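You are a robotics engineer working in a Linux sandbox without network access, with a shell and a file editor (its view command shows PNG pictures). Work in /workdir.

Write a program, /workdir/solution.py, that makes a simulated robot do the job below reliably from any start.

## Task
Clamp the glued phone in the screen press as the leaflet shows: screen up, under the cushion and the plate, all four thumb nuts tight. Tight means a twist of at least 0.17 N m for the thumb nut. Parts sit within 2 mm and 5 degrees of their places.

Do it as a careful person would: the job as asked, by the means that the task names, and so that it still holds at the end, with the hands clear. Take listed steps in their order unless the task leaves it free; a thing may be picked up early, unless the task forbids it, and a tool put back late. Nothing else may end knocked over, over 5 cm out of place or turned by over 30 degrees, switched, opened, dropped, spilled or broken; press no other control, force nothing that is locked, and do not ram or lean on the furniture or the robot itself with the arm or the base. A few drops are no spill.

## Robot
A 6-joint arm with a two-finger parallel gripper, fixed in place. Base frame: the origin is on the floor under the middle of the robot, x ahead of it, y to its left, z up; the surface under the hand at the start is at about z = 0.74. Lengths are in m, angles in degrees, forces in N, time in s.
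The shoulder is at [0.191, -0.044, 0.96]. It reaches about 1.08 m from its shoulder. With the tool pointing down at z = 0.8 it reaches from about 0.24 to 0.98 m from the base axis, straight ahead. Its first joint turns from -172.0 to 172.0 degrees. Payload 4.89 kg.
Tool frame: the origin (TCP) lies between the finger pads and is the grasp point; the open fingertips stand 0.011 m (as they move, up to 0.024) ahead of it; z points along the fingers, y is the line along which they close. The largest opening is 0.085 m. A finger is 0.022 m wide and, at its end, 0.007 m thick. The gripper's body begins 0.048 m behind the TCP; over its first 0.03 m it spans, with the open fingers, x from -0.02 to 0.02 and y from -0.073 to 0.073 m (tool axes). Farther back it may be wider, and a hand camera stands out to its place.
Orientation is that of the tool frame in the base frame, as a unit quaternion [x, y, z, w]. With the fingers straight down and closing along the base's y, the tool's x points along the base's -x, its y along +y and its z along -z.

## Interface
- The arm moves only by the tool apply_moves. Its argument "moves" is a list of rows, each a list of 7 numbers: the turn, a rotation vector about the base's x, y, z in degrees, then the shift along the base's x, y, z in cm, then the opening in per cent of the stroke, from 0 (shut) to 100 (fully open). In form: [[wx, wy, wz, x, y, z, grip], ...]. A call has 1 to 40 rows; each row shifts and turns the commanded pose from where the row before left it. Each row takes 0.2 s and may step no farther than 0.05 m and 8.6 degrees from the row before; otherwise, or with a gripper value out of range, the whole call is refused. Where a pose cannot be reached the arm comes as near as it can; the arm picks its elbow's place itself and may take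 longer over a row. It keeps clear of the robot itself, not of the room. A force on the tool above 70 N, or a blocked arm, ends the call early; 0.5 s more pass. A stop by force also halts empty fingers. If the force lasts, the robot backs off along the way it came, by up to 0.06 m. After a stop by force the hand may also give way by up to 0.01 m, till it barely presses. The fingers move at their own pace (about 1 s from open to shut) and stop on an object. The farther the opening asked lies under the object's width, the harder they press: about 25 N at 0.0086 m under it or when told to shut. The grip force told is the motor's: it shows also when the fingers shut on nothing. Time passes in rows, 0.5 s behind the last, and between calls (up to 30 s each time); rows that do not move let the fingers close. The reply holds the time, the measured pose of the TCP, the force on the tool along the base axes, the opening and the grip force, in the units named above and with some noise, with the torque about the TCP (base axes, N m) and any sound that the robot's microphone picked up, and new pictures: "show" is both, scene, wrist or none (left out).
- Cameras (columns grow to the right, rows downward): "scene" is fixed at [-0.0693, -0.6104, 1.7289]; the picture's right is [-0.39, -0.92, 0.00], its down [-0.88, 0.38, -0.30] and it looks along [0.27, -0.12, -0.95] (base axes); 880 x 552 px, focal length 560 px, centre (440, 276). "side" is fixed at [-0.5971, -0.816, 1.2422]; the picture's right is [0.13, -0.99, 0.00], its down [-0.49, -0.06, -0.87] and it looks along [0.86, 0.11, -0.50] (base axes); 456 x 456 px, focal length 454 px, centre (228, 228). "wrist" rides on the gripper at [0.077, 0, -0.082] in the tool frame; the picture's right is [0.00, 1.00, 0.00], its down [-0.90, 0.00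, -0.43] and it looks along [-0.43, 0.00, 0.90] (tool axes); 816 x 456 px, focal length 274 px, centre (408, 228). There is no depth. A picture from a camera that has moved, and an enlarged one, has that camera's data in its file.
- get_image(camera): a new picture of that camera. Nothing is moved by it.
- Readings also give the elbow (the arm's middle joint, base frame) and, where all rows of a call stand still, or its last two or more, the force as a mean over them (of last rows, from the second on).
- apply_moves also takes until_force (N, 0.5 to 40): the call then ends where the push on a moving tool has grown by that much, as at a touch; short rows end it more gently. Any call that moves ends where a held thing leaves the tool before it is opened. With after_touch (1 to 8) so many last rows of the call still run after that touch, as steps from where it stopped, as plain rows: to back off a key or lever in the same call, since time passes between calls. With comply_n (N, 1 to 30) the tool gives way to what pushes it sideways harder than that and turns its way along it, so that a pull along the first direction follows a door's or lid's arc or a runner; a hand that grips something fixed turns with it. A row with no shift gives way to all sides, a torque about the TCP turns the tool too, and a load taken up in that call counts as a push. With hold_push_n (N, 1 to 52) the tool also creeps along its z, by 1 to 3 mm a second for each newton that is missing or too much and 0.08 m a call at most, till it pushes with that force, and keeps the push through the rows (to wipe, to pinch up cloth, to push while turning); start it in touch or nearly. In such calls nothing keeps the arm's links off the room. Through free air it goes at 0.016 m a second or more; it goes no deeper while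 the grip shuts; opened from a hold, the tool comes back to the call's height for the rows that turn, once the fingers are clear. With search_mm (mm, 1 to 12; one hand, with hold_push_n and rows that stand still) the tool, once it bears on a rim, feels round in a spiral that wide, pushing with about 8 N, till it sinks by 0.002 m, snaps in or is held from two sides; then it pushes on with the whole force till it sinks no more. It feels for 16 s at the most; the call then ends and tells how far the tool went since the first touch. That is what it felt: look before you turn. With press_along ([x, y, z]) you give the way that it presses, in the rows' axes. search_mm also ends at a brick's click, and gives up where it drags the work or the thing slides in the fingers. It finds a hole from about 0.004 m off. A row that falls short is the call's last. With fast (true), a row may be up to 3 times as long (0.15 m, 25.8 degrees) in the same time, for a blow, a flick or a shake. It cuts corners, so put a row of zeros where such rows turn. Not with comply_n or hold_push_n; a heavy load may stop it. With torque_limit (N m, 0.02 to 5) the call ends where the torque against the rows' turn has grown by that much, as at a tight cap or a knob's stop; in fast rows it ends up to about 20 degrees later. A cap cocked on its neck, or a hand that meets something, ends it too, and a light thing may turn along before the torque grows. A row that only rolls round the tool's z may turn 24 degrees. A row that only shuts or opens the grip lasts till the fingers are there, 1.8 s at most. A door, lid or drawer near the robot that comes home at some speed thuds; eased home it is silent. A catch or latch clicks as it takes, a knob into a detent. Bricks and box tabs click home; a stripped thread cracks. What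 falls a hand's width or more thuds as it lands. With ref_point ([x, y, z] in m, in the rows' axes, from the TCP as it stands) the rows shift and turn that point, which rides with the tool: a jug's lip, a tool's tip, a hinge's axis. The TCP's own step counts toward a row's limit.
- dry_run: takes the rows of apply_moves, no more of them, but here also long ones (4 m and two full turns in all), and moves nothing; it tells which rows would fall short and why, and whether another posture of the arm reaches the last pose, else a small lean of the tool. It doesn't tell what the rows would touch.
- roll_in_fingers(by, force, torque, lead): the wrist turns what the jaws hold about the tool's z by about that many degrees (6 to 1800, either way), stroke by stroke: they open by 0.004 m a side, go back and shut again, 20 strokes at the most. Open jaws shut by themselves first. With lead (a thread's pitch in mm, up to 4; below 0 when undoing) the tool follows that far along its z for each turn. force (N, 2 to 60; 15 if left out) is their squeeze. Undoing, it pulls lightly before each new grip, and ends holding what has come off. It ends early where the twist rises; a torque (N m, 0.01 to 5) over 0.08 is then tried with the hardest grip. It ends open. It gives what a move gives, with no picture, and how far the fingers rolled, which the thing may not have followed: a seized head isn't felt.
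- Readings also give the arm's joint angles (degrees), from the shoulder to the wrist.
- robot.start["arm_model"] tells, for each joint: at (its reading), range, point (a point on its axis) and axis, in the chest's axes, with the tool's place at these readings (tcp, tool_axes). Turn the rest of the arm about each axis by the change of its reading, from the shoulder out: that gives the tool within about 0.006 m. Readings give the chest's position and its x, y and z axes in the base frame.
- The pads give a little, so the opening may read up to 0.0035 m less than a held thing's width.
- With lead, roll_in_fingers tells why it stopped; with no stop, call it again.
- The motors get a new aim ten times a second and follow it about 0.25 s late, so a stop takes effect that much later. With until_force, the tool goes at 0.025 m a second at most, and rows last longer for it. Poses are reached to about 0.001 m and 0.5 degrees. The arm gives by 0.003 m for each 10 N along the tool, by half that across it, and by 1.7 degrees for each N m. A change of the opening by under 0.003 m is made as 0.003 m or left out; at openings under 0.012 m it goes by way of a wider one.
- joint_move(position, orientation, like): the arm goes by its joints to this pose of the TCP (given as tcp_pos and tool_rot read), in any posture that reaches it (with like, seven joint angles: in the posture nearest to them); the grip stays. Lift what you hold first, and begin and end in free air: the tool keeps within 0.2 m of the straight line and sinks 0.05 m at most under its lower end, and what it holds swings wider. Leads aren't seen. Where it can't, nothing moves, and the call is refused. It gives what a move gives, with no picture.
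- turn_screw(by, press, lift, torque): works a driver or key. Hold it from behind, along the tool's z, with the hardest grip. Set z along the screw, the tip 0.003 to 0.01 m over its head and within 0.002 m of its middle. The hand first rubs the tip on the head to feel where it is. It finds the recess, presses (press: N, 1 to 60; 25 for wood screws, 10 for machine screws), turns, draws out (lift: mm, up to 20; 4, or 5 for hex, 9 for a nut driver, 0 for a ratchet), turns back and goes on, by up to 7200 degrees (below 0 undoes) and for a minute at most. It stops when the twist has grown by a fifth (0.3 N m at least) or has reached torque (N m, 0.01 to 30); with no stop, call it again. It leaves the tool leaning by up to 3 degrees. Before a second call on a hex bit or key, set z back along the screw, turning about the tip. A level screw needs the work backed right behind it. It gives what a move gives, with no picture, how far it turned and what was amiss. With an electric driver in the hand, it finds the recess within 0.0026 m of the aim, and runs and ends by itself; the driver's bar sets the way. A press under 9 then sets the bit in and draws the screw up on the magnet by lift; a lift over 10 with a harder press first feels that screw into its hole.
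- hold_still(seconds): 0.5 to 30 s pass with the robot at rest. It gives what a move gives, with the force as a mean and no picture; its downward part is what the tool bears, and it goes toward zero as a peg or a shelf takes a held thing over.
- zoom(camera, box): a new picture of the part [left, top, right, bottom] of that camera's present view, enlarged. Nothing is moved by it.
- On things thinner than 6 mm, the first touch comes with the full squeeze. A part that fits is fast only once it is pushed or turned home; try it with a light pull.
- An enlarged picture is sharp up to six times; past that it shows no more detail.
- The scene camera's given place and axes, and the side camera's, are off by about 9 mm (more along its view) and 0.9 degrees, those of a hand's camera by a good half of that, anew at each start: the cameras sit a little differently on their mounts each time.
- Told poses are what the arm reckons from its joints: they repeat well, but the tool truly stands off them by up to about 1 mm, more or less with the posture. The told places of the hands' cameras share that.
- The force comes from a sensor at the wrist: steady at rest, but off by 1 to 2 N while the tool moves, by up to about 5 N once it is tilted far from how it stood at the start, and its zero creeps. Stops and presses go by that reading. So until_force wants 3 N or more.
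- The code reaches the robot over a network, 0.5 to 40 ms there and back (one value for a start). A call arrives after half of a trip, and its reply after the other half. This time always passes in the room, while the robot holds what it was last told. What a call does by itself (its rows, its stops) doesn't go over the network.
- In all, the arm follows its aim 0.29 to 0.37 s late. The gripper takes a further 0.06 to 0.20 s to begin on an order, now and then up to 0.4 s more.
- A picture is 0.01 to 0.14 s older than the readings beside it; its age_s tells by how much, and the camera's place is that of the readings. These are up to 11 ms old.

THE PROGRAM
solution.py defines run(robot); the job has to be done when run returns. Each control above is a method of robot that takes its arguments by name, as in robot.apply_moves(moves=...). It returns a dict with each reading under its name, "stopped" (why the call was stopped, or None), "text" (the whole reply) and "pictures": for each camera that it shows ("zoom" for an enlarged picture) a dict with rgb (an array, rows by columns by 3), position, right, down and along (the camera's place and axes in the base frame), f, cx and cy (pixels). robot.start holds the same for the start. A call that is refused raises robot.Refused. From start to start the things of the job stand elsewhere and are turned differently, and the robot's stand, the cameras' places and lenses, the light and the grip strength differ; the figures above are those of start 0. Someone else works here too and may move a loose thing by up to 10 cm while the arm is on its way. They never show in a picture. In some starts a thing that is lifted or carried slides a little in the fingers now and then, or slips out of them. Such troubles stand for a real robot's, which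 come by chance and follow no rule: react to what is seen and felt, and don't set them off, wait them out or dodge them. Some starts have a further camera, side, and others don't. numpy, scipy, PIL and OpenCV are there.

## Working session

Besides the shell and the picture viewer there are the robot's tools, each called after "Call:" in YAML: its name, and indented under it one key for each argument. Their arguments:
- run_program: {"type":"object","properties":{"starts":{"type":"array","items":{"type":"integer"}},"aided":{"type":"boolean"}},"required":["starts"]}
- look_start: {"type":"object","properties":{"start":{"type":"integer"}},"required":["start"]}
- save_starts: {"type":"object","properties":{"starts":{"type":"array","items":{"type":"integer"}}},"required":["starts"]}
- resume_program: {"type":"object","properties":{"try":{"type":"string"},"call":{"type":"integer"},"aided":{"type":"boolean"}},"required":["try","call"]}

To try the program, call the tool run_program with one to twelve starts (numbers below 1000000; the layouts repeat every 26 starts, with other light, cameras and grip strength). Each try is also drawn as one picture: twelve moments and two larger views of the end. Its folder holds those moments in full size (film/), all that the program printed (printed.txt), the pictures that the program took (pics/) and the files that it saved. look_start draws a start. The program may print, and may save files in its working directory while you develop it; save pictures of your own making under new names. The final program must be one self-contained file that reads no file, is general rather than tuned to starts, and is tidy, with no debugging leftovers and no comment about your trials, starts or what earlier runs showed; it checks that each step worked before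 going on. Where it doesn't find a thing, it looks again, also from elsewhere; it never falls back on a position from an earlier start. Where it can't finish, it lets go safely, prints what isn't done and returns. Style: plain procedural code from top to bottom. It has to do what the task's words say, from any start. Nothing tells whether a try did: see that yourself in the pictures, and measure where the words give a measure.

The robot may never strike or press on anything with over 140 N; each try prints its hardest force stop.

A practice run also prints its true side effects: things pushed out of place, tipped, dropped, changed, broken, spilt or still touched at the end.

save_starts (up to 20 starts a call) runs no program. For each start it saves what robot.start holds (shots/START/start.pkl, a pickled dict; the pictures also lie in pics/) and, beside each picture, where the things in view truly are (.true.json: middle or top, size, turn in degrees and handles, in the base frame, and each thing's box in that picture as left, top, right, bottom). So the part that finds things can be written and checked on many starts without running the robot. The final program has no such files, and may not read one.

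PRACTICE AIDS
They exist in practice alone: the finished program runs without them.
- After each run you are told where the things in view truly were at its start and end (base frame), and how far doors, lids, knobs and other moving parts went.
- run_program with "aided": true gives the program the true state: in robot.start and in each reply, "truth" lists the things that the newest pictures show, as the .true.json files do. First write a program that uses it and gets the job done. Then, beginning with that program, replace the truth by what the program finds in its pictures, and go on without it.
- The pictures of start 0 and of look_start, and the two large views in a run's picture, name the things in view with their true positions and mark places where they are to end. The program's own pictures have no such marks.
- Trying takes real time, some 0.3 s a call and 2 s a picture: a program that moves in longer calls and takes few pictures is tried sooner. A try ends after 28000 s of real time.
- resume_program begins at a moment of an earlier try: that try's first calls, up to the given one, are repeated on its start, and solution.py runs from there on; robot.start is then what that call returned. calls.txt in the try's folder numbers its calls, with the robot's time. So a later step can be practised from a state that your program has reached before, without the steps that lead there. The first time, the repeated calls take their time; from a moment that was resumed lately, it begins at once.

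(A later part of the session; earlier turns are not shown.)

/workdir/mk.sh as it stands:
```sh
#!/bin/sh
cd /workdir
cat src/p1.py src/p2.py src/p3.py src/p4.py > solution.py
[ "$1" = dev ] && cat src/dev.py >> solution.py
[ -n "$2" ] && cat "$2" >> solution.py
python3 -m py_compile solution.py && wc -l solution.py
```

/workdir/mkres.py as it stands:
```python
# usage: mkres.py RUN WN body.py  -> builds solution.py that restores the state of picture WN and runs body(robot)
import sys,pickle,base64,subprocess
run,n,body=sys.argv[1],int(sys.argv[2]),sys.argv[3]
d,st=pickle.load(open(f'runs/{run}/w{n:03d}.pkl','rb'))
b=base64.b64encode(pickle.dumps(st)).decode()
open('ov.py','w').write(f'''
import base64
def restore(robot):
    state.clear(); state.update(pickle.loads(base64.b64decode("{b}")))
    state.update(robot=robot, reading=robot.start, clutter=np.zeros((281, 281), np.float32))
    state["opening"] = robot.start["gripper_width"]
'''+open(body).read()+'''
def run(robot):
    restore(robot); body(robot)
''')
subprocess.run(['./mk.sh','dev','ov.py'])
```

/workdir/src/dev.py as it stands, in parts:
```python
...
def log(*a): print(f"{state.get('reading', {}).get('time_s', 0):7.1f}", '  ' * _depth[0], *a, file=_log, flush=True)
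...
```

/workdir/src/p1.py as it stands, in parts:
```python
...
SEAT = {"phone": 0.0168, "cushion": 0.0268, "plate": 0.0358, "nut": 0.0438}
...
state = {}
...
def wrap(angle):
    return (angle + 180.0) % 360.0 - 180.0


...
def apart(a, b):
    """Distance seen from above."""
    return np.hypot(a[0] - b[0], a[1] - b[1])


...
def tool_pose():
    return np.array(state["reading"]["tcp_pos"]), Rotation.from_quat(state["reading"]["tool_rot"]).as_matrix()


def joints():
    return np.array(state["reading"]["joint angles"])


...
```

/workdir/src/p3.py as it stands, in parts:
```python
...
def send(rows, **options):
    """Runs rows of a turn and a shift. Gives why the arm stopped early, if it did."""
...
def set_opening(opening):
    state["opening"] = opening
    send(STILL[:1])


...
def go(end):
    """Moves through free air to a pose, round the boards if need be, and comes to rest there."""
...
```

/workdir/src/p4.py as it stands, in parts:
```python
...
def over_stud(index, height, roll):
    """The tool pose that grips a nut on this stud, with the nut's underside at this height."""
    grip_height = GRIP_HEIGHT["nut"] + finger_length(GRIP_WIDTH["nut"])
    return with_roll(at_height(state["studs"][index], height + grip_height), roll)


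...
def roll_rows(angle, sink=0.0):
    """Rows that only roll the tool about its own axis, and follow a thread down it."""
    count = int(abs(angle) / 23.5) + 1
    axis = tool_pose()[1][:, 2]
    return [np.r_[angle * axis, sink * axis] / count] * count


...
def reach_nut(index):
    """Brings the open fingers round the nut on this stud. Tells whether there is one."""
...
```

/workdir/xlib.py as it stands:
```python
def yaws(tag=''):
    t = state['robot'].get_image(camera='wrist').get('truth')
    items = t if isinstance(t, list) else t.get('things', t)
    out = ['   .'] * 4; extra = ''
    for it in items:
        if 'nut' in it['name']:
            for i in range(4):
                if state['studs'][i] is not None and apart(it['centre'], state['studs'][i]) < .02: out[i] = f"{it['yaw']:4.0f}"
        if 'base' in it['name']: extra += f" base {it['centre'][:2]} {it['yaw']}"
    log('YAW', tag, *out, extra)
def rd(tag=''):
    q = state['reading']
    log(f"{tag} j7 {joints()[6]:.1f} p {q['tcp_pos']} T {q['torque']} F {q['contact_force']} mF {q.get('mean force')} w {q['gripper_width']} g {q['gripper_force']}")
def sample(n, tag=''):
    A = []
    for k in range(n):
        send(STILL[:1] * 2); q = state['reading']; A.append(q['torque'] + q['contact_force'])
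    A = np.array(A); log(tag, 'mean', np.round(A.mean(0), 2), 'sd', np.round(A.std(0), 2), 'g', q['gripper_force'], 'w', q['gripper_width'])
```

```bash
cd /workdir; cut -c1-700 runs/012_start4/log.txt | grep -v " go \|fit w\|until_force"
```

```text
  733.6  YAW start  -37   27   93 -124  base [0.683, 0.057] -142.0
  733.6  reach_nut 0
  740.6  <- True
  740.6  YAW reached  -37   27   93 -124  base [0.683, 0.057] -142.0
  745.0  open mean [-0.01 -0.01  0.   -0.08 -0.08  0.18] sd [0.01 0.01 0.   0.04 0.08 0.04] g 0.0 w 0.0374
  746.7  YAW rolled back  -37   27   93 -124  base [0.683, 0.057] -142.0
  748.0  YAW light grip  -37   27   93 -124  base [0.683, 0.057] -142.0
  752.4  light mean [ 0.    0.   -0.04  1.25 -0.02  1.72] sd [0.01 0.01 0.01 0.93 0.11 1.7 ] g 7.5 w 0.0245
  753.7  YAW hard grip  -36   27   93 -124  base [0.683, 0.057] -142.0
  760.3  hard mean [-0.02  0.01 -0.03  0.02 -0.07  3.55] sd [0.02 0.02 0.   0.48 0.11 1.04] g 21.2 w 0.0245
  760.3  YAW waited  -36   27   93 -124  base [0.683, 0.057] -142.0
  762.0  rolled 40 j7 -60.4 p [0.7122, 0.1361, 0.8119] T [-0.04, 0.09, 0.11] F [-2.2, -0.4, 4.9] mF None w 0.0248 g 21.3
  762.0  YAW   -61   27   93 -124  base [0.683, 0.057] -142.0
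  766.5  after mean [ 0.01  0.01  0.02 -1.55  0.55  0.35] sd [0.03 0.05 0.01 0.74 0.55 0.61] g 21.7 w 0.0248
  766.5  YAW waited  -61   27   93 -124  base [0.682, 0.057] -142.0
  768.2  rolled 40 j7 -20.2 p [0.7116, 0.1362, 0.8115] T [0.09, -0.02, 0.03] F [-1.3, 0.0, 0.3] mF None w 0.0248 g 21.9
  768.2  YAW   -63   27   93 -124  base [0.682, 0.057] -142.0
  772.6  after mean [-0.01  0.03 -0.04 -0.78  0.92 -0.58] sd [0.05 0.04 0.01 1.94 0.18 1.4 ] g 21.5 w 0.0248
  772.6  YAW waited  -63   27   94 -124  base [0.682, 0.057] -142.0
  774.3  rolled 40 j7 19.9 p [0.7119, 0.1361, 0.8098] T [0.01, 0.1, 0.1] F [-2.1, 1.6, 0.0] mF None w 0.0245 g 20.9
  774.3  YAW   -66   27   94 -124  base [0.682, 0.057] -142.0
  778.7  after mean [ 0.01 -0.04 -0.02 -1.85  0.98 -0.42] sd [0.1  0.02 0.05 0.39 0.62 0.59] g 20.3 w 0.0241
  778.7  YAW waited  -66   27   94 -124  base [0.682, 0.057] -142.0
  779.9  YAW opened  -66   27   94 -124  base [0.682, 0.057] -142.0
  784.3   mean [ 0.01  0.02 -0.01 -0.02 -0.25 -0.12] sd [0.   0.   0.   0.04 0.05 0.08] g 0.0 w 0.0364
  784.3  YAW waited  -66   27   94 -124  base [0.682, 0.057] -142.0
  812.6  time_s: 812.6
tcp_pos: [0.7099, 0.1376, 0.8128]
tool_rot: [0.923, 0.384, -0.003, 0.006]
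contact_force: [0.0, -0.2, 0.2]
mean force: [0.0, -0.18, -0.21]
torque: [0.0, 0.01, -0.01]
gripper_width: 0.0371
gripper_force: 0.1
joint angles: [0.6, 35.9, 0.0, 93.6, 129.5, 90.8, 135.4]
elbow: [0.3091, 0.01, 1.3039]
chest position: [0.0, -0.0001, 0.96]
chest axes: [[1.0, 0.0, 0.0], [0.0, 1.0, 0.0], [0.0, 0.0, 1.0]]
fingers rolled: 100.0
strokes: 4
  812.6  YAW roll_in  -71   28   96 -123  base [0.681, 0.057] -141.0
  817.0   mean [ 0.    0.01 -0.02  0.02 -0.15  0.18] sd [0.01 0.01 0.   0.11 0.11 0.11] g 0.1 w 0.0371
  817.0  YAW waited  -71   28   96 -123  base [0.681, 0.057] -141.0
  817.0  reach_nut 3
  825.9  <- True
  825.9  YAW reached  -71   28   96 -123  base [0.681, 0.057] -141.0
  830.3  open mean [-0.04  0.   -0.02 -0.02  0.1   0.18] sd [0.01 0.02 0.   0.11 0.07 0.08] g 0.1 w 0.0399
  832.0  YAW rolled back  -71   28   96 -123  base [0.681, 0.057] -141.0
  834.0  YAW light grip  -71   28   96 -123  base [0.681, 0.057] -141.0
  838.4  light mean [-0.06 -0.1   0.02  2.38 -1.78  0.3 ] sd [0.01 0.03 0.01 0.29 0.13 0.41] g 8.8 w 0.0248
  839.5  YAW hard grip  -71   28   96 -123  base [0.681, 0.057] -141.0
  846.1  hard mean [-0.04 -0.19  0.01  2.52 -2.25  0.18] sd [0.01 0.02 0.02 0.33 0.11 0.2 ] g 20.9 w 0.0248
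  846.1  YAW waited  -71   28   97 -123  base [0.681, 0.057] -141.0
  847.8  rolled 40 j7 -60.5 p [0.5975, 0.047, 0.8125] T [-0.01, -0.02, 0.11] F [4.3, -0.3, 1.9] mF None w 0.0241 g 20.1
  847.8  YAW   -71   28   97 -143  base [0.681, 0.057] -141.0
  852.2  after mean [-0.01 -0.05  0.01  4.27 -0.15  1.9 ] sd [0.04 0.02 0.02 0.29 0.36 0.46] g 19.8 w 0.0241
  852.2  YAW waited  -71   28   98 -143  base [0.681, 0.057] -141.0
  854.0  rolled 40 j7 -20.4 p [0.5963, 0.0462, 0.8126] T [-0.03, -0.02, 0.0] F [1.8, -3.1, 0.4] mF None w 0.0245 g 20.2
  854.0  YAW   -71   28   98 -156  base [0.681, 0.058] -141.0
  858.4  after mean [-0.02  0.01 -0.02  1.08 -2.7   0.52] sd [0.05 0.05 0.02 0.38 0.32 0.4 ] g 19.8 w 0.0245
  858.4  YAW waited  -71   28   98 -156  base [0.681, 0.058] -141.0
  860.1  rolled 40 j7 19.6 p [0.5958, 0.0472, 0.8124] T [-0.06, 0.03, 0.1] F [0.5, -0.8, -0.1] mF None w 0.0245 g 20.1
  860.1  YAW   -71   28   99 -166  base [0.681, 0.058] -141.0
  864.6  after mean [ 0.06  0.01 -0.03  0.55 -0.32  0.08] sd [0.05 0.03 0.04 0.27 0.22 0.08] g 20.0 w 0.0245
  864.6  YAW waited  -71   28   99 -166  base [0.681, 0.058] -141.0
  865.9  YAW opened  -71   28   99 -166  base [0.681, 0.058] -141.0
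  870.3   mean [ 0.04  0.03 -0.    0.   -0.38 -0.02] sd [0.01 0.01 0.   0.07 0.08 0.04] g 0.0 w 0.0357
  870.3  YAW waited  -71   28   99 -166  base [0.681, 0.058] -141.0
  882.9  time_s: 882.9
tcp_pos: [0.5958, 0.0474, 0.8124]
tool_rot: [0.299, 0.954, 0.002, 0.0]
contact_force: [0.3, 0.0, -0.2]
mean force: [0.34, -0.15, -0.16]
torque: [-0.01, 0.07, -0.01]
gripper_width: 0.0374
gripper_force: 0.0
joint angles: [-9.4, 22.9, 0.0, 116.5, 139.5, 89.9, 25.4]
elbow: [0.2239, -0.0198, 1.3519]
chest position: [0.0, -0.0001, 0.96]
chest axes: [[1.0, 0.0, 0.0], [0.0, 1.0, 0.0], [0.0, 0.0, 1.0]]
fingers rolled: 0.0
strokes: 2
stopped: the twist at the wrist rose to the torque asked for
  882.9  YAW roll_in  -71   28  100 -167  base [0.681, 0.058] -141.0
  887.3   mean [ 0.01  0.08 -0.01  0.4  -0.18 -0.18] sd [0.01 0.02 0.   0.07 0.08 0.15] g 0.0 w 0.0374
  887.3  YAW waited  -71   28  100 -167  base [0.681, 0.058] -141.0
```

```bash
cd /workdir && cat xlib.py > x3.py; cat >> x3.py <<'EOF'
def body(robot):
    yaws('start')
    for rnd in range(4):
        for i in range(4):
            reach_nut(i); t = state['reading']['time_s']
            q = state['reading'] = robot.roll_in_fingers(by=150, force=15, torque=0.2, lead=1.0)
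            yaws(f"n{i} rolled {q['fingers rolled']:4.0f} s{q['strokes']} {q['time_s'] - t:.0f}s {(q['stopped'] or '-')[:22]:22s}")
    state['reading'] = robot.hold_still(seconds=30); yaws('30 s')
    state['reading'] = robot.hold_still(seconds=30); yaws('60 s')
    for i in range(4):
        reach_nut(i); set_opening(0.0)
        for lim in (0.1, 0.14, 0.17, 0.2, 0.23):
            j = joints()[6]
            s = send([np.r_[2 * tool_pose()[1][:, 2], 0, 0, 0]] * 12, torque_limit=lim)
            yaws(f"n{i} lim {lim} rolled {joints()[6] - j:.1f} Tz {state['reading']['torque'][2]} {bool(s)}")
        set_opening(0.036)
EOF
python3 mkres.py 010_start4 45 x3.py
```

```text
1445 solution.py
```

Call:
resume_program:
  try: "010_start4"
  call: 305
  aided: true

```text
start 4: the program ran to its end; ended at 1188 s after 185 calls; force stops 0; side effects: none; picture: runs/013_start4/film.png
truly, at the start (base frame, m): press base middle [0.683, 0.057, 0.767], turned -142.0 degrees; glued phone middle [0.83, 0.263, 0.745], turned -105.0 degrees; press cushion middle [1.004, -0.04, 0.744], turned 175.0 degrees; press plate middle [0.59, 0.271, 0.756], turned -149.0 degrees; thumb nut middle [0.717, 0.562, 0.747], turned 152.0 degrees; thumb nut middle [0.884, 0.127, 0.747], turned 96.0 degrees; thumb nut middle [0.709, 0.391, 0.747], turned 174.0 degrees; thumb nut middle [0.919, 0.026, 0.747], turned -132.0 degrees
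truly, at the end (base frame, m): press base middle [0.681, 0.058, 0.767], turned -141.0 degrees; glued phone middle [0.681, 0.058, 0.762], turned -141.0 degrees; press cushion middle [0.681, 0.058, 0.771], turned -141.0 degrees; press plate middle [0.681, 0.058, 0.792], turned -141.0 degrees; thumb nut middle [0.652, -0.022, 0.791], turned -63.0 degrees; thumb nut middle [0.597, 0.047, 0.791], turned -153.0 degrees; thumb nut middle [0.765, 0.068, 0.791], turned 37.0 degrees; thumb nut middle [0.709, 0.137, 0.791], turned -48.0 degrees; new keypad middle [0.437, 0.451, 0.757], turned -45.0 degrees
```

```bash
cd /workdir; cut -c1-200 runs/013_start4/log.txt | grep "YAW\|send.*torque_l"
```

```text
  733.6  YAW start  -37   27   93 -124  base [0.683, 0.057] -142.0
  755.5  YAW n0 rolled   43 s2 15s the twist at the wrist  -62   27   94 -124  base [0.682, 0.057] -142.0
  779.4  YAW n1 rolled   66 s2 17s the twist at the wrist  -62  -35   94 -123  base [0.682, 0.057] -142.0
  802.6  YAW n2 rolled   61 s3 16s the twist at the wrist  -50  -31   30 -118  base [0.682, 0.057] -142.0
  823.0  YAW n3 rolled   12 s2 13s the twist at the wrist  -44  -29   39 -129  base [0.682, 0.057] -142.0
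  842.1  YAW n0 rolled    0 s2 13s the twist at the wrist  -52  -29   43 -128  base [0.682, 0.057] -142.0
  861.7  YAW n1 rolled   17 s2 13s the twist at the wrist  -50  -52   43 -128  base [0.682, 0.057] -142.0
  879.0  YAW n2 rolled  150 s2 11s -                       -48  -50   20 -127  base [0.682, 0.057] -142.0
  901.4  YAW n3 rolled    8 s2 13s the twist at the wrist  -45  -48   25 -130  base [0.682, 0.057] -142.0
  920.6  YAW n0 rolled    0 s2 13s the twist at the wrist  -48  -47   29 -129  base [0.681, 0.057] -141.0
  940.2  YAW n1 rolled   13 s2 13s the twist at the wrist  -47  -49   34 -128  base [0.681, 0.057] -141.0
  959.4  YAW n2 rolled    7 s2 13s the twist at the wrist  -45  -48   31 -127  base [0.681, 0.057] -141.0
  979.2  YAW n3 rolled    0 s2 13s the twist at the wrist  -44  -48   33 -131  base [0.681, 0.057] -141.0
  998.1  YAW n0 rolled    0 s2 12s the twist at the wrist  -46  -47   36 -130  base [0.681, 0.058] -141.0
 1018.7  YAW n1 rolled   19 s2 14s the twist at the wrist  -45  -54   37 -130  base [0.681, 0.058] -141.0
 1038.1  YAW n2 rolled    0 s2 13s the twist at the wrist  -45  -53   36 -130  base [0.681, 0.058] -141.0
 1058.0  YAW n3 rolled    7 s2 13s the twist at the wrist  -45  -53   37 -135  base [0.681, 0.058] -141.0
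 1088.6  YAW 30 s  -45  -53   37 -135  base [0.681, 0.058] -141.0
 1119.2  YAW 60 s  -45  -53   37 -135  base [0.681, 0.058] -141.0
 1128.1  send 12 {'torque_limit': 0.1} (0.7092,0.1369,0.8115 y179.1 t0.3) F [-1.2, -0.2, 3.6] w 0.0241 stopped in row 3: the torque grew by the amount asked; the commanded p
 1128.1  YAW n0 lim 0.1 rolled 1.3 Tz -0.14 True  -45  -53   37 -135  base [0.681, 0.058] -141.0
 1129.1  send 12 {'torque_limit': 0.14} (0.7092,0.1369,0.8115 y178.5 t0.2) F [-1.6, 0.1, 4.3] w 0.0241 stopped in row 3: the torque grew by the amount asked; the commanded p
 1129.1  YAW n0 lim 0.14 rolled 0.6 Tz -0.14 True  -45  -53   37 -135  base [0.681, 0.058] -141.0
 1130.1  send 12 {'torque_limit': 0.17} (0.7092,0.1369,0.8115 y178.1 t0.1) F [0.8, -0.3, 0.8] w 0.0245 stopped in row 3: the torque grew by the amount asked; the commanded p
 1130.1  YAW n0 lim 0.17 rolled 0.5 Tz -0.1 True  -46  -53   38 -135  base [0.681, 0.058] -141.0
 1131.2  send 12 {'torque_limit': 0.2} (0.7092,0.1369,0.8115 y177.3 t0.1) F [1.1, -0.7, 0.8] w 0.0245 stopped in row 3: the torque grew by the amount asked; the commanded p
 1131.2  YAW n0 lim 0.2 rolled 0.8 Tz -0.07 True  -46  -53   38 -135  base [0.681, 0.058] -141.0
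 1132.4  send 12 {'torque_limit': 0.23} (0.7093,0.1369,0.8115 y174.3 t0.1) F [0.7, 0.1, 0.5] w 0.0245 stopped in row 3: the torque grew by the amount asked; the commanded p
 1132.4  YAW n0 lim 0.23 rolled 2.9 Tz -0.12 True  -48  -53   38 -135  base [0.681, 0.058] -141.0
 1143.3  send 12 {'torque_limit': 0.1} (0.6518,-0.0217,0.8115 y164.3 t0.3) F [-0.3, -0.4, 0.5] w 0.0248 stopped in row 3: the torque grew by the amount asked; the commanded p
 1143.3  YAW n1 lim 0.1 rolled 0.7 Tz -0.01 True  -48  -53   38 -135  base [0.681, 0.058] -141.0
 1144.2  send 12 {'torque_limit': 0.14} (0.6518,-0.0217,0.8114 y163.7 t0.3) F [-0.5, 0.5, 1.6] w 0.0248 stopped in row 3: the torque grew by the amount asked; the commanded p
 1144.2  YAW n1 lim 0.14 rolled 0.6 Tz -0.07 True  -48  -54   38 -135  base [0.681, 0.058] -141.0
 1145.2  send 12 {'torque_limit': 0.17} (0.6518,-0.0217,0.8114 y163.0 t0.3) F [0.3, -0.1, 0.5] w 0.0248 stopped in row 3: the torque grew by the amount asked; the commanded p
 1145.2  YAW n1 lim 0.17 rolled 0.6 Tz -0.02 True  -48  -55   39 -135  base [0.681, 0.058] -141.0
 1146.3  send 12 {'torque_limit': 0.2} (0.6518,-0.0216,0.8114 y161.7 t0.3) F [0.0, 0.3, 1.0] w 0.0248 stopped in row 3: the torque grew by the amount asked; the commanded p
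 1146.3  YAW n1 lim 0.2 rolled 1.3 Tz -0.07 True  -48  -56   39 -135  base [0.681, 0.058] -141.0
 1151.1  send 12 {'torque_limit': 0.23} (0.6519,-0.0214,0.8113 y137.9 t0.1) F [-0.8, 0.8, 3.8] w 0.0248 
 1151.1  YAW n1 lim 0.23 rolled 24.0 Tz 0.05 False  -48  -64   39 -135  base [0.681, 0.058] -141.0
 1161.3  send 12 {'torque_limit': 0.1} (0.7639,0.0685,0.8121 y173.7 t0.4) F [0.7, 0.1, 0.4] w 0.0241 stopped in row 3: the torque grew by the amount asked; the commanded p
 1161.3  YAW n2 lim 0.1 rolled 0.9 Tz -0.07 True  -48  -64   39 -134  base [0.681, 0.058] -141.0
 1162.3  send 12 {'torque_limit': 0.14} (0.7639,0.0685,0.8120 y173.0 t0.4) F [-0.9, 0.0, 2.4] w 0.0241 stopped in row 3: the torque grew by the amount asked; the commanded p
 1162.3  YAW n2 lim 0.14 rolled 0.7 Tz -0.07 True  -48  -64   39 -134  base [0.681, 0.058] -141.0
 1163.3  send 12 {'torque_limit': 0.17} (0.7640,0.0685,0.8120 y172.4 t0.3) F [-0.9, -0.3, 1.2] w 0.0241 stopped in row 3: the torque grew by the amount asked; the commanded p
 1163.3  YAW n2 lim 0.17 rolled 0.6 Tz -0.17 True  -48  -64   38 -134  base [0.681, 0.058] -141.0
 1164.4  send 12 {'torque_limit': 0.2} (0.7640,0.0685,0.8120 y170.9 t0.3) F [-0.9, -0.3, 0.9] w 0.0245 stopped in row 3: the torque grew by the amount asked; the commanded p
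 1164.4  YAW n2 lim 0.2 rolled 1.5 Tz -0.06 True  -48  -64   38 -134  base [0.681, 0.058] -141.0
 1165.5  send 12 {'torque_limit': 0.23} (0.7640,0.0685,0.8120 y169.6 t0.3) F [-1.3, -0.3, 1.1] w 0.0245 stopped in row 3: the torque grew by the amount asked; the commanded p
 1165.5  YAW n2 lim 0.23 rolled 1.3 Tz -0.05 True  -48  -64   37 -134  base [0.681, 0.058] -141.0
 1176.0  send 12 {'torque_limit': 0.1} (0.5968,0.0469,0.8116 y169.9 t0.1) F [0.2, -0.4, 0.8] w 0.0248 stopped in row 3: the torque grew by the amount asked; the commanded p
 1176.0  YAW n3 lim 0.1 rolled 0.8 Tz -0.05 True  -48  -63   37 -135  base [0.681, 0.058] -141.0
 1176.9  send 12 {'torque_limit': 0.14} (0.5968,0.0469,0.8116 y169.4 t0.0) F [0.9, -0.2, 0.3] w 0.0248 stopped in row 2: the torque grew by the amount asked; the commanded p
 1176.9  YAW n3 lim 0.14 rolled 0.5 Tz -0.05 True  -48  -63   37 -135  base [0.681, 0.058] -141.0
 1178.0  send 12 {'torque_limit': 0.17} (0.5968,0.0469,0.8116 y168.3 t0.0) F [-0.1, 0.3, 0.4] w 0.0248 stopped in row 3: the torque grew by the amount asked; the commanded p
 1178.0  YAW n3 lim 0.17 rolled 1.2 Tz -0.09 True  -48  -63   37 -136  base [0.681, 0.058] -141.0
 1182.3  send 12 {'torque_limit': 0.2} (0.5968,0.0471,0.8115 y144.8 t0.3) F [-0.2, 0.1, 0.4] w 0.0245 
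 1182.3  YAW n3 lim 0.2 rolled 23.5 Tz 0.13 False  -48  -63   37 -141  base [0.681, 0.058] -141.0
 1186.7  send 12 {'torque_limit': 0.23} (0.5969,0.0473,0.8114 y120.9 t0.2) F [0.3, -0.3, 0.5] w 0.0248 
 1186.7  YAW n3 lim 0.23 rolled 23.9 Tz 0.17 False  -48  -63   37 -152  base [0.681, 0.058] -141.0
```

```bash
cd /workdir && cat >> xlib.py <<'EOF'
def spin(angle, step, **o):
    n = max(1, int(round(abs(angle) / step))); ax = tool_pose()[1][:, 2]
    return send([np.r_[angle / n * ax, 0, 0, 0]] * n, **o)
def regrip(i, roll=None):
    set_opening(0.031)
    if roll is not None: send(roll_rows(roll - joints()[6]))
    set_opening(0.0)
EOF
cat xlib.py > x4.py; cat >> x4.py <<'EOF'
def body(robot):
    yaws('start')
    for rnd in range(4):
        for i in range(4):
            reach_nut(i); set_opening(0.0)
            spin(92, 23); set_opening(0.036)
            yaws(f"n{i} fast 92")
    reach_nut(0)
    for step in (2, 8, 23):
        for lim in (0.14, 0.17, 0.2, 0.23, 0.26, 0.3):
            regrip(0, -60 if joints()[6] > 60 else None); j = joints()[6]; t0 = state['reading']['torque'][2]
            s = spin(46 if step > 8 else 24, step, torque_limit=lim)
            log(f"YAW-- step {step} lim {lim} T0 {t0} rolled {joints()[6] - j:.1f} Tz {state['reading']['torque'][2]} {bool(s)}")
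        yaws()
    set_opening(0.036)
    reach_nut(3); set_opening(0.0); spin(-70, 23); yaws('loosened')
    for lim in (0.04, 0.06, 0.08, 0.1, 0.12, 0.14, 0.16, 0.18, 0.2, 0.22, 0.24):
        regrip(3); j = joints()[6]; t0 = state['reading']['torque'][2]
        s = spin(40, 2, torque_limit=lim)
        yaws(f"lim {lim} T0 {t0} rolled {joints()[6] - j:.1f} Tz {state['reading']['torque'][2]} {bool(s)}")
        if joints()[6] > 100: regrip(3, -100)
    set_opening(0.036)
EOF
python3 mkres.py 010_start4 45 x4.py
```

```text
1458 solution.py
```

Call:
resume_program:
  try: "010_start4"
  call: 305
  aided: true

```text
start 4: the program ran to its end; ended at 1122 s after 267 calls; force stops 0; side effects: none; picture: runs/014_start4/film.png
truly, at the start (base frame, m): press base middle [0.683, 0.057, 0.767], turned -142.0 degrees; glued phone middle [0.83, 0.263, 0.745], turned -105.0 degrees; press cushion middle [1.004, -0.04, 0.744], turned 175.0 degrees; press plate middle [0.59, 0.271, 0.756], turned -149.0 degrees; thumb nut middle [0.717, 0.562, 0.747], turned 152.0 degrees; thumb nut middle [0.884, 0.127, 0.747], turned 96.0 degrees; thumb nut middle [0.709, 0.391, 0.747], turned 174.0 degrees; thumb nut middle [0.919, 0.026, 0.747], turned -132.0 degrees
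truly, at the end (base frame, m): press base middle [0.678, 0.059, 0.767], turned -142.0 degrees; glued phone middle [0.678, 0.059, 0.762], turned -143.0 degrees; press cushion middle [0.678, 0.059, 0.771], turned -142.0 degrees; press plate middle [0.678, 0.06, 0.792], turned -142.0 degrees; thumb nut middle [0.648, -0.02, 0.791], turned -42.0 degrees; thumb nut middle [0.594, 0.05, 0.791], turned 148.0 degrees; thumb nut middle [0.762, 0.068, 0.791], turned 53.0 degrees; thumb nut middle [0.708, 0.138, 0.791], turned 126.0 degrees; new keypad middle [0.437, 0.451, 0.757], turned -45.0 degrees
```

```bash
cd /workdir; cut -c1-200 runs/014_start4/log.txt | grep "YAW"
```

```text
  733.6  YAW start  -37   27   93 -124  base [0.683, 0.057] -142.0
  744.6  YAW n0 fast 92  -64   27   93 -124  base [0.682, 0.057] -142.0
  756.4  YAW n1 fast 92  -64  -33   93 -124  base [0.682, 0.057] -142.0
  768.9  YAW n2 fast 92  -62  -31   31 -122  base [0.682, 0.057] -142.0
  781.1  YAW n3 fast 92  -52  -26   42 -140  base [0.682, 0.057] -142.0
  793.4  YAW n0 fast 92  -63  -26   42 -139  base [0.682, 0.057] -142.0
  805.2  YAW n1 fast 92  -63  -54   43 -139  base [0.682, 0.057] -142.0
  818.4  YAW n2 fast 92  -62  -54   37 -139  base [0.682, 0.057] -142.0
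  831.4  YAW n3 fast 92  -62  -54   37 -145  base [0.682, 0.057] -142.0
  843.7  YAW n0 fast 92  -65  -54   38 -145  base [0.682, 0.057] -142.0
  855.5  YAW n1 fast 92  -65  -60   38 -145  base [0.682, 0.057] -142.0
  867.8  YAW n2 fast 92  -65  -60   35 -145  base [0.682, 0.057] -142.0
  880.8  YAW n3 fast 92  -65  -59   35 -155  base [0.682, 0.057] -142.0
  893.4  YAW n0 fast 92  -66  -59   35 -155  base [0.682, 0.057] -142.0
  905.1  YAW n1 fast 92  -66  -63   35 -155  base [0.682, 0.057] -142.0
  917.5  YAW n2 fast 92  -66  -63   34 -155  base [0.682, 0.057] -142.0
  929.9  YAW n3 fast 92  -66  -63   34 -164  base [0.682, 0.057] -142.0
  941.5  YAW-- step 2 lim 0.14 T0 0.04 rolled 0.7 Tz -0.05 True
  945.0  YAW-- step 2 lim 0.17 T0 0.02 rolled 1.8 Tz -0.11 True
  952.8  YAW-- step 2 lim 0.2 T0 0.05 rolled 24.1 Tz 0.07 False
  961.4  YAW-- step 2 lim 0.23 T0 0.02 rolled 23.6 Tz 0.02 False
  968.7  YAW-- step 2 lim 0.26 T0 0.01 rolled 23.9 Tz 0.09 False
  979.5  YAW-- step 2 lim 0.3 T0 -0.02 rolled 23.8 Tz 0.12 False
  979.5  YAW   -87  -62   36 -163  base [0.681, 0.057] -141.0
  983.5  YAW-- step 8 lim 0.14 T0 0.09 rolled 2.7 Tz -0.17 True
  987.4  YAW-- step 8 lim 0.17 T0 -0.01 rolled 15.5 Tz -0.05 True
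  991.5  YAW-- step 8 lim 0.2 T0 0.01 rolled 1.8 Tz -0.06 True
  996.0  YAW-- step 8 lim 0.23 T0 0.0 rolled 23.9 Tz 0.02 False
  999.7  YAW-- step 8 lim 0.26 T0 0.08 rolled 23.9 Tz 0.04 False
 1003.8  YAW-- step 8 lim 0.3 T0 0.02 rolled 23.7 Tz 0.06 False
 1003.8  YAW  -131  -58   39 -158  base [0.678, 0.059] -140.0
 1007.8  YAW-- step 23 lim 0.14 T0 0.01 rolled 4.9 Tz -0.13 True
 1011.6  YAW-- step 23 lim 0.17 T0 -0.02 rolled 21.0 Tz -0.16 True
 1017.3  YAW-- step 23 lim 0.2 T0 0.03 rolled 45.9 Tz 0.09 False
 1021.4  YAW-- step 23 lim 0.23 T0 -0.01 rolled 46.1 Tz 0.1 False
 1025.5  YAW-- step 23 lim 0.26 T0 0.01 rolled 45.4 Tz 0.09 False
 1032.0  YAW-- step 23 lim 0.3 T0 0.01 rolled 45.7 Tz 0.11 True
 1032.0  YAW   123  -58   43 -158  base [0.679, 0.058] -141.0
 1042.3  YAW loosened  124  -57   47  -89  base [0.679, 0.058] -141.0
 1052.7  YAW lim 0.04 T0 0.0 rolled 39.8 Tz 0.02 False  125  -56   55 -129  base [0.679, 0.058] -141.0
 1060.6  YAW lim 0.06 T0 0.02 rolled 23.4 Tz 0.01 True  125  -55   58 -151  base [0.679, 0.058] -141.0
 1064.0  YAW lim 0.08 T0 0.03 rolled 0.9 Tz -0.03 True  126  -55   58 -152  base [0.679, 0.058] -141.0
 1071.5  YAW lim 0.1 T0 0.03 rolled 26.3 Tz -0.05 True  126  -54   58 -178  base [0.679, 0.058] -141.0
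 1076.7  YAW lim 0.12 T0 0.0 rolled 6.5 Tz -0.01 True  126  -53   57  176  base [0.679, 0.058] -141.0
 1080.8  YAW lim 0.14 T0 0.03 rolled 1.7 Tz 0.02 True  126  -53   57  175  base [0.679, 0.058] -141.0
 1089.4  YAW lim 0.16 T0 0.07 rolled 39.8 Tz 0.02 False  126  -51   56  162  base [0.679, 0.058] -142.0
 1098.8  YAW lim 0.18 T0 0.03 rolled 39.7 Tz 0.07 False  126  -50   55  153  base [0.679, 0.059] -142.0
 1102.3  YAW lim 0.2 T0 0.04 rolled 2.5 Tz -0.02 True  126  -49   55  152  base [0.679, 0.059] -142.0
 1105.9  YAW lim 0.22 T0 0.06 rolled 2.5 Tz 0.09 True  126  -48   55  151  base [0.679, 0.059] -142.0
 1114.6  YAW lim 0.24 T0 0.04 rolled 33.9 Tz -0.09 True  126  -45   54  146  base [0.679, 0.059] -142.0
```

```bash
cd /workdir && cut -c1-150 runs/014_start4/log.txt | grep "YAW\|send.*torque_l" | sed -n 17,90p; grep -i "sound\|crack\|click" runs/014_start4/*.txt | head
```

```text
  929.9  YAW n3 fast 92  -66  -63   34 -164  base [0.682, 0.057] -142.0
  941.5  send 12 {'torque_limit': 0.14} (0.7107,0.1362,0.8123 y179.4 t0.0) F [-1.1, -0.2, 6.9] w 0.0248 stopped in row 3: the torque grew by the amoun
  941.5  YAW-- step 2 lim 0.14 T0 0.04 rolled 0.7 Tz -0.05 True
  945.0  send 12 {'torque_limit': 0.17} (0.7105,0.1363,0.8121 y177.8 t0.0) F [-1.6, -0.5, 3.8] w 0.0248 stopped in row 3: the torque grew by the amoun
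  945.0  YAW-- step 2 lim 0.17 T0 0.02 rolled 1.8 Tz -0.11 True
  952.8  send 12 {'torque_limit': 0.2} (0.7102,0.1368,0.8116 y154.1 t0.2) F [1.9, -0.4, -0.4] w 0.0241 
  952.8  YAW-- step 2 lim 0.2 T0 0.05 rolled 24.1 Tz 0.07 False
  961.4  send 12 {'torque_limit': 0.23} (0.7099,0.1364,0.8115 y130.4 t0.1) F [-2.9, -0.4, 6.5] w 0.0248 
  961.4  YAW-- step 2 lim 0.23 T0 0.02 rolled 23.6 Tz 0.02 False
  968.7  send 12 {'torque_limit': 0.26} (0.7094,0.1358,0.8115 y106.4 t0.3) F [-6.8, -3.4, 9.1] w 0.0248 
  968.7  YAW-- step 2 lim 0.26 T0 0.01 rolled 23.9 Tz 0.09 False
  979.5  send 12 {'torque_limit': 0.3} (0.7100,0.1366,0.8113 y-144.0 t0.7) F [0.6, 1.2, 0.4] w 0.0248 
  979.5  YAW-- step 2 lim 0.3 T0 -0.02 rolled 23.8 Tz 0.12 False
  979.5  YAW   -87  -62   36 -163  base [0.681, 0.057] -141.0
  983.5  send 3 {'torque_limit': 0.14} (0.7099,0.1373,0.8095 y-146.6 t0.8) F [1.6, 0.9, 0.1] w 0.0248 stopped in row 3: the torque grew by the amount 
  983.5  YAW-- step 8 lim 0.14 T0 0.09 rolled 2.7 Tz -0.17 True
  987.4  send 3 {'torque_limit': 0.17} (0.7095,0.1377,0.8095 y-161.8 t0.8) F [-4.0, -0.2, 7.6] w 0.0241 stopped in row 3: the torque grew by the amoun
  987.4  YAW-- step 8 lim 0.17 T0 -0.01 rolled 15.5 Tz -0.05 True
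  991.5  send 3 {'torque_limit': 0.2} (0.7089,0.1381,0.8090 y-163.2 t0.9) F [0.8, 1.1, 0.3] w 0.0245 stopped in row 2: the torque grew by the amount a
  991.5  YAW-- step 8 lim 0.2 T0 0.01 rolled 1.8 Tz -0.06 True
  996.0  send 3 {'torque_limit': 0.23} (0.7089,0.1374,0.8084 y173.0 t0.7) F [-1.7, -0.6, 0.5] w 0.0245 
  996.0  YAW-- step 8 lim 0.23 T0 0.0 rolled 23.9 Tz 0.02 False
  999.7  send 3 {'torque_limit': 0.26} (0.7089,0.1361,0.8085 y149.3 t0.8) F [-1.4, -5.5, 1.1] w 0.0245 
  999.7  YAW-- step 8 lim 0.26 T0 0.08 rolled 23.9 Tz 0.04 False
 1003.8  send 3 {'torque_limit': 0.3} (0.7074,0.1351,0.8081 y125.4 t0.7) F [-8.8, -8.4, 0.4] w 0.0241 
 1003.8  YAW-- step 8 lim 0.3 T0 0.02 rolled 23.7 Tz 0.06 False
 1003.8  YAW  -131  -58   39 -158  base [0.678, 0.059] -140.0
 1007.8  send 2 {'torque_limit': 0.14} (0.7074,0.1354,0.8080 y120.5 t0.2) F [0.8, 1.5, 0.4] w 0.0241 stopped in row 2: the torque grew by the amount a
 1007.8  YAW-- step 23 lim 0.14 T0 0.01 rolled 4.9 Tz -0.13 True
 1011.6  send 2 {'torque_limit': 0.17} (0.7059,0.1352,0.8078 y100.3 t0.1) F [-2.5, 0.2, 3.4] w 0.0241 stopped in row 2: the torque grew by the amount 
 1011.6  YAW-- step 23 lim 0.17 T0 -0.02 rolled 21.0 Tz -0.16 True
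 1017.3  send 2 {'torque_limit': 0.2} (0.7041,0.1377,0.8081 y-165.6 t0.9) F [-7.9, 6.3, 1.9] w 0.0241 
 1017.3  YAW-- step 23 lim 0.2 T0 0.03 rolled 45.9 Tz 0.09 False
 1021.4  send 2 {'torque_limit': 0.23} (0.7066,0.1389,0.8080 y148.2 t0.7) F [-0.7, 9.0, 0.4] w 0.0248 
 1021.4  YAW-- step 23 lim 0.23 T0 -0.01 rolled 46.1 Tz 0.1 False
 1025.5  send 2 {'torque_limit': 0.26} (0.7076,0.1376,0.8086 y102.5 t0.9) F [-1.0, 4.2, 9.2] w 0.0245 
 1025.5  YAW-- step 23 lim 0.26 T0 0.01 rolled 45.4 Tz 0.09 False
 1032.0  send 2 {'torque_limit': 0.3} (0.7057,0.1366,0.8079 y-165.6 t0.4) F [0.8, -0.1, 0.2] w 0.0245 stopped in row 2: the torque grew by the amount 
 1032.0  YAW-- step 23 lim 0.3 T0 0.01 rolled 45.7 Tz 0.11 True
 1032.0  YAW   123  -58   43 -158  base [0.679, 0.058] -141.0
 1042.3  YAW loosened  124  -57   47  -89  base [0.679, 0.058] -141.0
 1052.7  send 20 {'torque_limit': 0.04} (0.5949,0.0467,0.8131 y-145.3 t0.3) F [0.6, 0.1, 0.5] w 0.0245 
 1052.7  YAW lim 0.04 T0 0.0 rolled 39.8 Tz 0.02 False  125  -56   55 -129  base [0.679, 0.058] -141.0
 1060.6  send 20 {'torque_limit': 0.06} (0.5948,0.0467,0.8131 y-168.8 t0.6) F [-4.9, 0.6, 9.7] w 0.0245 stopped in row 13: the torque grew by the amou
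 1060.6  YAW lim 0.06 T0 0.02 rolled 23.4 Tz 0.01 True  125  -55   58 -151  base [0.679, 0.058] -141.0
 1064.0  send 20 {'torque_limit': 0.08} (0.5948,0.0467,0.8130 y-169.6 t0.7) F [0.7, 0.4, 0.3] w 0.0245 stopped in row 3: the torque grew by the amount
 1064.0  YAW lim 0.08 T0 0.03 rolled 0.9 Tz -0.03 True  126  -55   58 -152  base [0.679, 0.058] -141.0
 1071.5  send 20 {'torque_limit': 0.1} (0.5948,0.0470,0.8128 y164.3 t0.6) F [-3.3, 0.7, 4.8] w 0.0245 stopped in row 16: the torque grew by the amount
 1071.5  YAW lim 0.1 T0 0.03 rolled 26.3 Tz -0.05 True  126  -54   58 -178  base [0.679, 0.058] -141.0
 1076.7  send 20 {'torque_limit': 0.12} (0.5948,0.0472,0.8125 y158.0 t0.7) F [-1.2, 0.1, 2.8] w 0.0245 stopped in row 6: the torque grew by the amount
 1076.7  YAW lim 0.12 T0 0.0 rolled 6.5 Tz -0.01 True  126  -53   57  176  base [0.679, 0.058] -141.0
 1080.8  send 20 {'torque_limit': 0.14} (0.5949,0.0471,0.8122 y156.6 t0.7) F [1.0, 0.0, 0.1] w 0.0245 stopped in row 3: the torque grew by the amount 
 1080.8  YAW lim 0.14 T0 0.03 rolled 1.7 Tz 0.02 True  126  -53   57  175  base [0.679, 0.058] -141.0
 1089.4  send 20 {'torque_limit': 0.16} (0.5949,0.0479,0.8119 y117.2 t0.7) F [-0.8, 0.5, 1.9] w 0.0241 
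 1089.4  YAW lim 0.16 T0 0.07 rolled 39.8 Tz 0.02 False  126  -51   56  162  base [0.679, 0.058] -142.0
 1098.8  send 20 {'torque_limit': 0.18} (0.5939,0.0473,0.8118 y77.2 t0.7) F [-1.8, 1.3, -0.7] w 0.0241 
 1098.8  YAW lim 0.18 T0 0.03 rolled 39.7 Tz 0.07 False  126  -50   55  153  base [0.679, 0.059] -142.0
 1102.3  send 20 {'torque_limit': 0.2} (0.5940,0.0472,0.8121 y74.8 t0.2) F [-1.4, 0.0, 0.5] w 0.0245 stopped in row 3: the torque grew by the amount a
 1102.3  YAW lim 0.2 T0 0.04 rolled 2.5 Tz -0.02 True  126  -49   55  152  base [0.679, 0.059] -142.0
 1105.9  send 20 {'torque_limit': 0.22} (0.5939,0.0473,0.8116 y72.6 t0.3) F [-0.4, 1.1, 0.7] w 0.0245 stopped in row 3: the torque grew by the amount 
 1105.9  YAW lim 0.22 T0 0.06 rolled 2.5 Tz 0.09 True  126  -48   55  151  base [0.679, 0.059] -142.0
 1114.6  send 20 {'torque_limit': 0.24} (0.5924,0.0479,0.8098 y39.2 t0.3) F [-1.0, 0.8, 0.4] w 0.0245 stopped in row 18: the torque grew by the amount
 1114.6  YAW lim 0.24 T0 0.04 rolled 33.9 Tz -0.09 True  126  -45   54  146  base [0.679, 0.059] -142.0
```

```bash
cd /workdir && cat >> xlib.py <<'EOF'
def nut_truth(i):
    t = state['robot'].get_image(camera='wrist').get('truth')
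    items = t if isinstance(t, list) else t.get('things', t)
    ys = [None] * 4
    for it in items:
        if 'nut' in it['name']:
            for k in range(4):
                if apart(it['centre'], state['studs'][k]) < .02: ys[k] = it['yaw']
    return ys
def at_nut(i, tips, roll):
    set_opening(0.036); send(roll_rows(roll - joints()[6]))
    go(over_stud(i, SEAT['nut'] + tips - 0.0035, roll))
EOF
cat xlib.py > x5.py; cat >> x5.py <<'EOF'
def body(robot):
    for rnd in range(3):
        for i in range(4):
            reach_nut(i); set_opening(0.0)
            spin(92, 23); set_opening(0.036)
    yaws('A')
    def strokes(n, a, step):
        for k in range(n): regrip(0); spin(a, step)
    def rif():
        q = state['reading'] = robot.roll_in_fingers(by=184, force=60, torque=1.0, lead=1.0); log('YAW--', q['fingers rolled'], q['strokes'], q['stopped'])
    V = [('fast', .0035, lambda: spin(184, 23)), ('fast deep', .0012, lambda: spin(184, 23)), ('fast high', .0058, lambda: spin(184, 23)),
         ('slow', .0035, lambda: spin(184, 5)), ('strokes', .0035, lambda: strokes(6, 10, 5)), ('strokes deep', .0012, lambda: strokes(6, 10, 5)),
         ('rif', .0035, rif), ('comply', .0035, lambda: spin(184, 8, comply_n=1)), ('slow deep', .0012, lambda: spin(184, 5)),
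         ('push', .0035, lambda: spin(184, 8, hold_push_n=4)), ('fast', .0035, lambda: spin(184, 23))]
    for name, tips, f in V:
        reach_nut(0); y = nut_truth(0)[0]; back = wrap(-40 - y)
        if back < -20: back += 360
        if back > 3: at_nut(0, .0035, 60); set_opening(0.0); spin(-back, 15)
        at_nut(0, tips, -90); set_opening(0.0); y0 = nut_truth(0); t = state['reading']['time_s']; z0 = tool_pose()[0][2]
        f(); q = state['reading']
        log('YAW', name, y0, '->', nut_truth(0), f"{q['time_s'] - t:.0f}s z {z0:.4f}", q['tcp_pos'], q['contact_force'], q['torque'], q['gripper_force'])
        set_opening(0.036)
EOF
python3 mkres.py 010_start4 45 x5.py
```

```text
1470 solution.py
```

Call:
resume_program:
  try: "010_start4"
  call: 305
  aided: true

```text
start 4: the program ran to its end; ended at 1222 s after 344 calls; force stops 0; side effects: none; picture: runs/015_start4/film.png
truly, at the start (base frame, m): press base middle [0.683, 0.057, 0.767], turned -142.0 degrees; glued phone middle [0.83, 0.263, 0.745], turned -105.0 degrees; press cushion middle [1.004, -0.04, 0.744], turned 175.0 degrees; press plate middle [0.59, 0.271, 0.756], turned -149.0 degrees; thumb nut middle [0.717, 0.562, 0.747], turned 152.0 degrees; thumb nut middle [0.884, 0.127, 0.747], turned 96.0 degrees; thumb nut middle [0.709, 0.391, 0.747], turned 174.0 degrees; thumb nut middle [0.919, 0.026, 0.747], turned -132.0 degrees
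truly, at the end (base frame, m): press base middle [0.675, 0.058, 0.767], turned -137.0 degrees; glued phone middle [0.675, 0.058, 0.762], turned -137.0 degrees; press cushion middle [0.675, 0.058, 0.771], turned -137.0 degrees; press plate middle [0.675, 0.059, 0.792], turned -137.0 degrees; thumb nut middle [0.652, -0.023, 0.791], turned -50.0 degrees; thumb nut middle [0.592, 0.041, 0.791], turned -140.0 degrees; thumb nut middle [0.758, 0.075, 0.791], turned 54.0 degrees; thumb nut middle [0.698, 0.139, 0.791], turned 179.0 degrees; leaflet middle [1.044, 0.371, 0.873], turned -43.0 degrees; new keypad middle [0.437, 0.451, 0.757], turned -45.0 degrees; small parts mat middle [0.467, 0.481, 0.746], turned -45.0 degrees; new screen middle [0.496, 0.511, 0.756], turned -45.0 degrees
```

```bash
cd /workdir; cut -c1-220 runs/015_start4/log.txt | grep "YAW"
```

```text
  880.1  YAW A  -76  -63   33 -154  base [0.682, 0.057] -142.0
  903.6  YAW fast [-72.0, -63.0, 34.0, -153.0] -> [-74.0, -63.0, 34.0, -153.0] 2s z 0.8119 [0.7105, 0.136, 0.8117] [-4.6, -1.7, 2.1] [-0.01, 0.13, 0.15] 21.8
  927.9  YAW fast deep [-71.0, -62.0, 35.0, -153.0] -> [-72.0, -62.0, 35.0, -153.0] 2s z 0.8098 [0.7095, 0.1367, 0.8097] [-2.1, -0.9, 0.3] [-0.11, -0.1, 0.15] 21.2
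  951.9  YAW fast high [-70.0, -62.0, 36.0, -152.0] -> [-72.0, -62.0, 36.0, -152.0] 2s z 0.8144 [0.7083, 0.1376, 0.8143] [1.7, 0.0, -0.1] [-0.08, -0.07, 0.17] 21.2
  983.0  YAW slow [-70.0, -61.0, 36.0, -152.0] -> [-79.0, -61.0, 37.0, -152.0] 8s z 0.8117 [0.7075, 0.1375, 0.8118] [-1.2, 0.2, 3.4] [-0.06, -0.07, 0.1] 21.4
 1029.7  YAW strokes [-74.0, -60.0, 38.0, -151.0] -> [-81.0, -59.0, 40.0, -151.0] 24s z 0.8118 [0.7065, 0.1379, 0.8118] [1.2, 2.2, 0.0] [0.09, 0.04, -0.01] 21.7
 1074.1  YAW strokes deep [-77.0, -59.0, 41.0, -150.0] -> [-99.0, -57.0, 42.0, -148.0] 24s z 0.8095 [0.7054, 0.1381, 0.8081] [-2.7, 1.8, 0.5] [-0.1, 0.01, 0.02] 21.7
 1103.4  YAW-- 184.0 2 None
 1103.4  YAW rif [-95.0, -56.0, 43.0, -146.0] -> [-99.0, -56.0, 44.0, -146.0] 9s z 0.8113 [0.7034, 0.1397, 0.8107] [-0.1, -0.2, 0.3] [0.0, 0.01, -0.01] 0.1
 1134.2  YAW comply [-97.0, -55.0, 44.0, -145.0] -> [-100.0, -55.0, 45.0, -145.0] 5s z 0.8116 [0.7022, 0.1391, 0.814] [-0.6, 1.0, -1.5] [-0.07, 0.06, 0.12] 21.5
 1165.8  YAW slow deep [-97.0, -54.0, 46.0, -144.0] -> [-111.0, -53.0, 47.0, -144.0] 8s z 0.8094 [0.7011, 0.1392, 0.8092] [-4.8, -0.2, 4.7] [0.04, -0.04, 0.01] 21.8
 1194.6  YAW push [-103.0, -52.0, 48.0, -143.0] -> [176.0, -52.0, 48.0, -143.0] 5s z 0.8108 [0.6993, 0.1396, 0.8082] [-1.5, -0.3, 3.3] [-0.11, -0.19, 0.15] 21.9
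 1220.0  YAW fast [179.0, -50.0, 53.0, -141.0] -> [178.0, -50.0, 54.0, -140.0] 2s z 0.8111 [0.6983, 0.1396, 0.8112] [2.3, -1.0, -4.3] [0.09, 0.08, 0.01] 21.8
```

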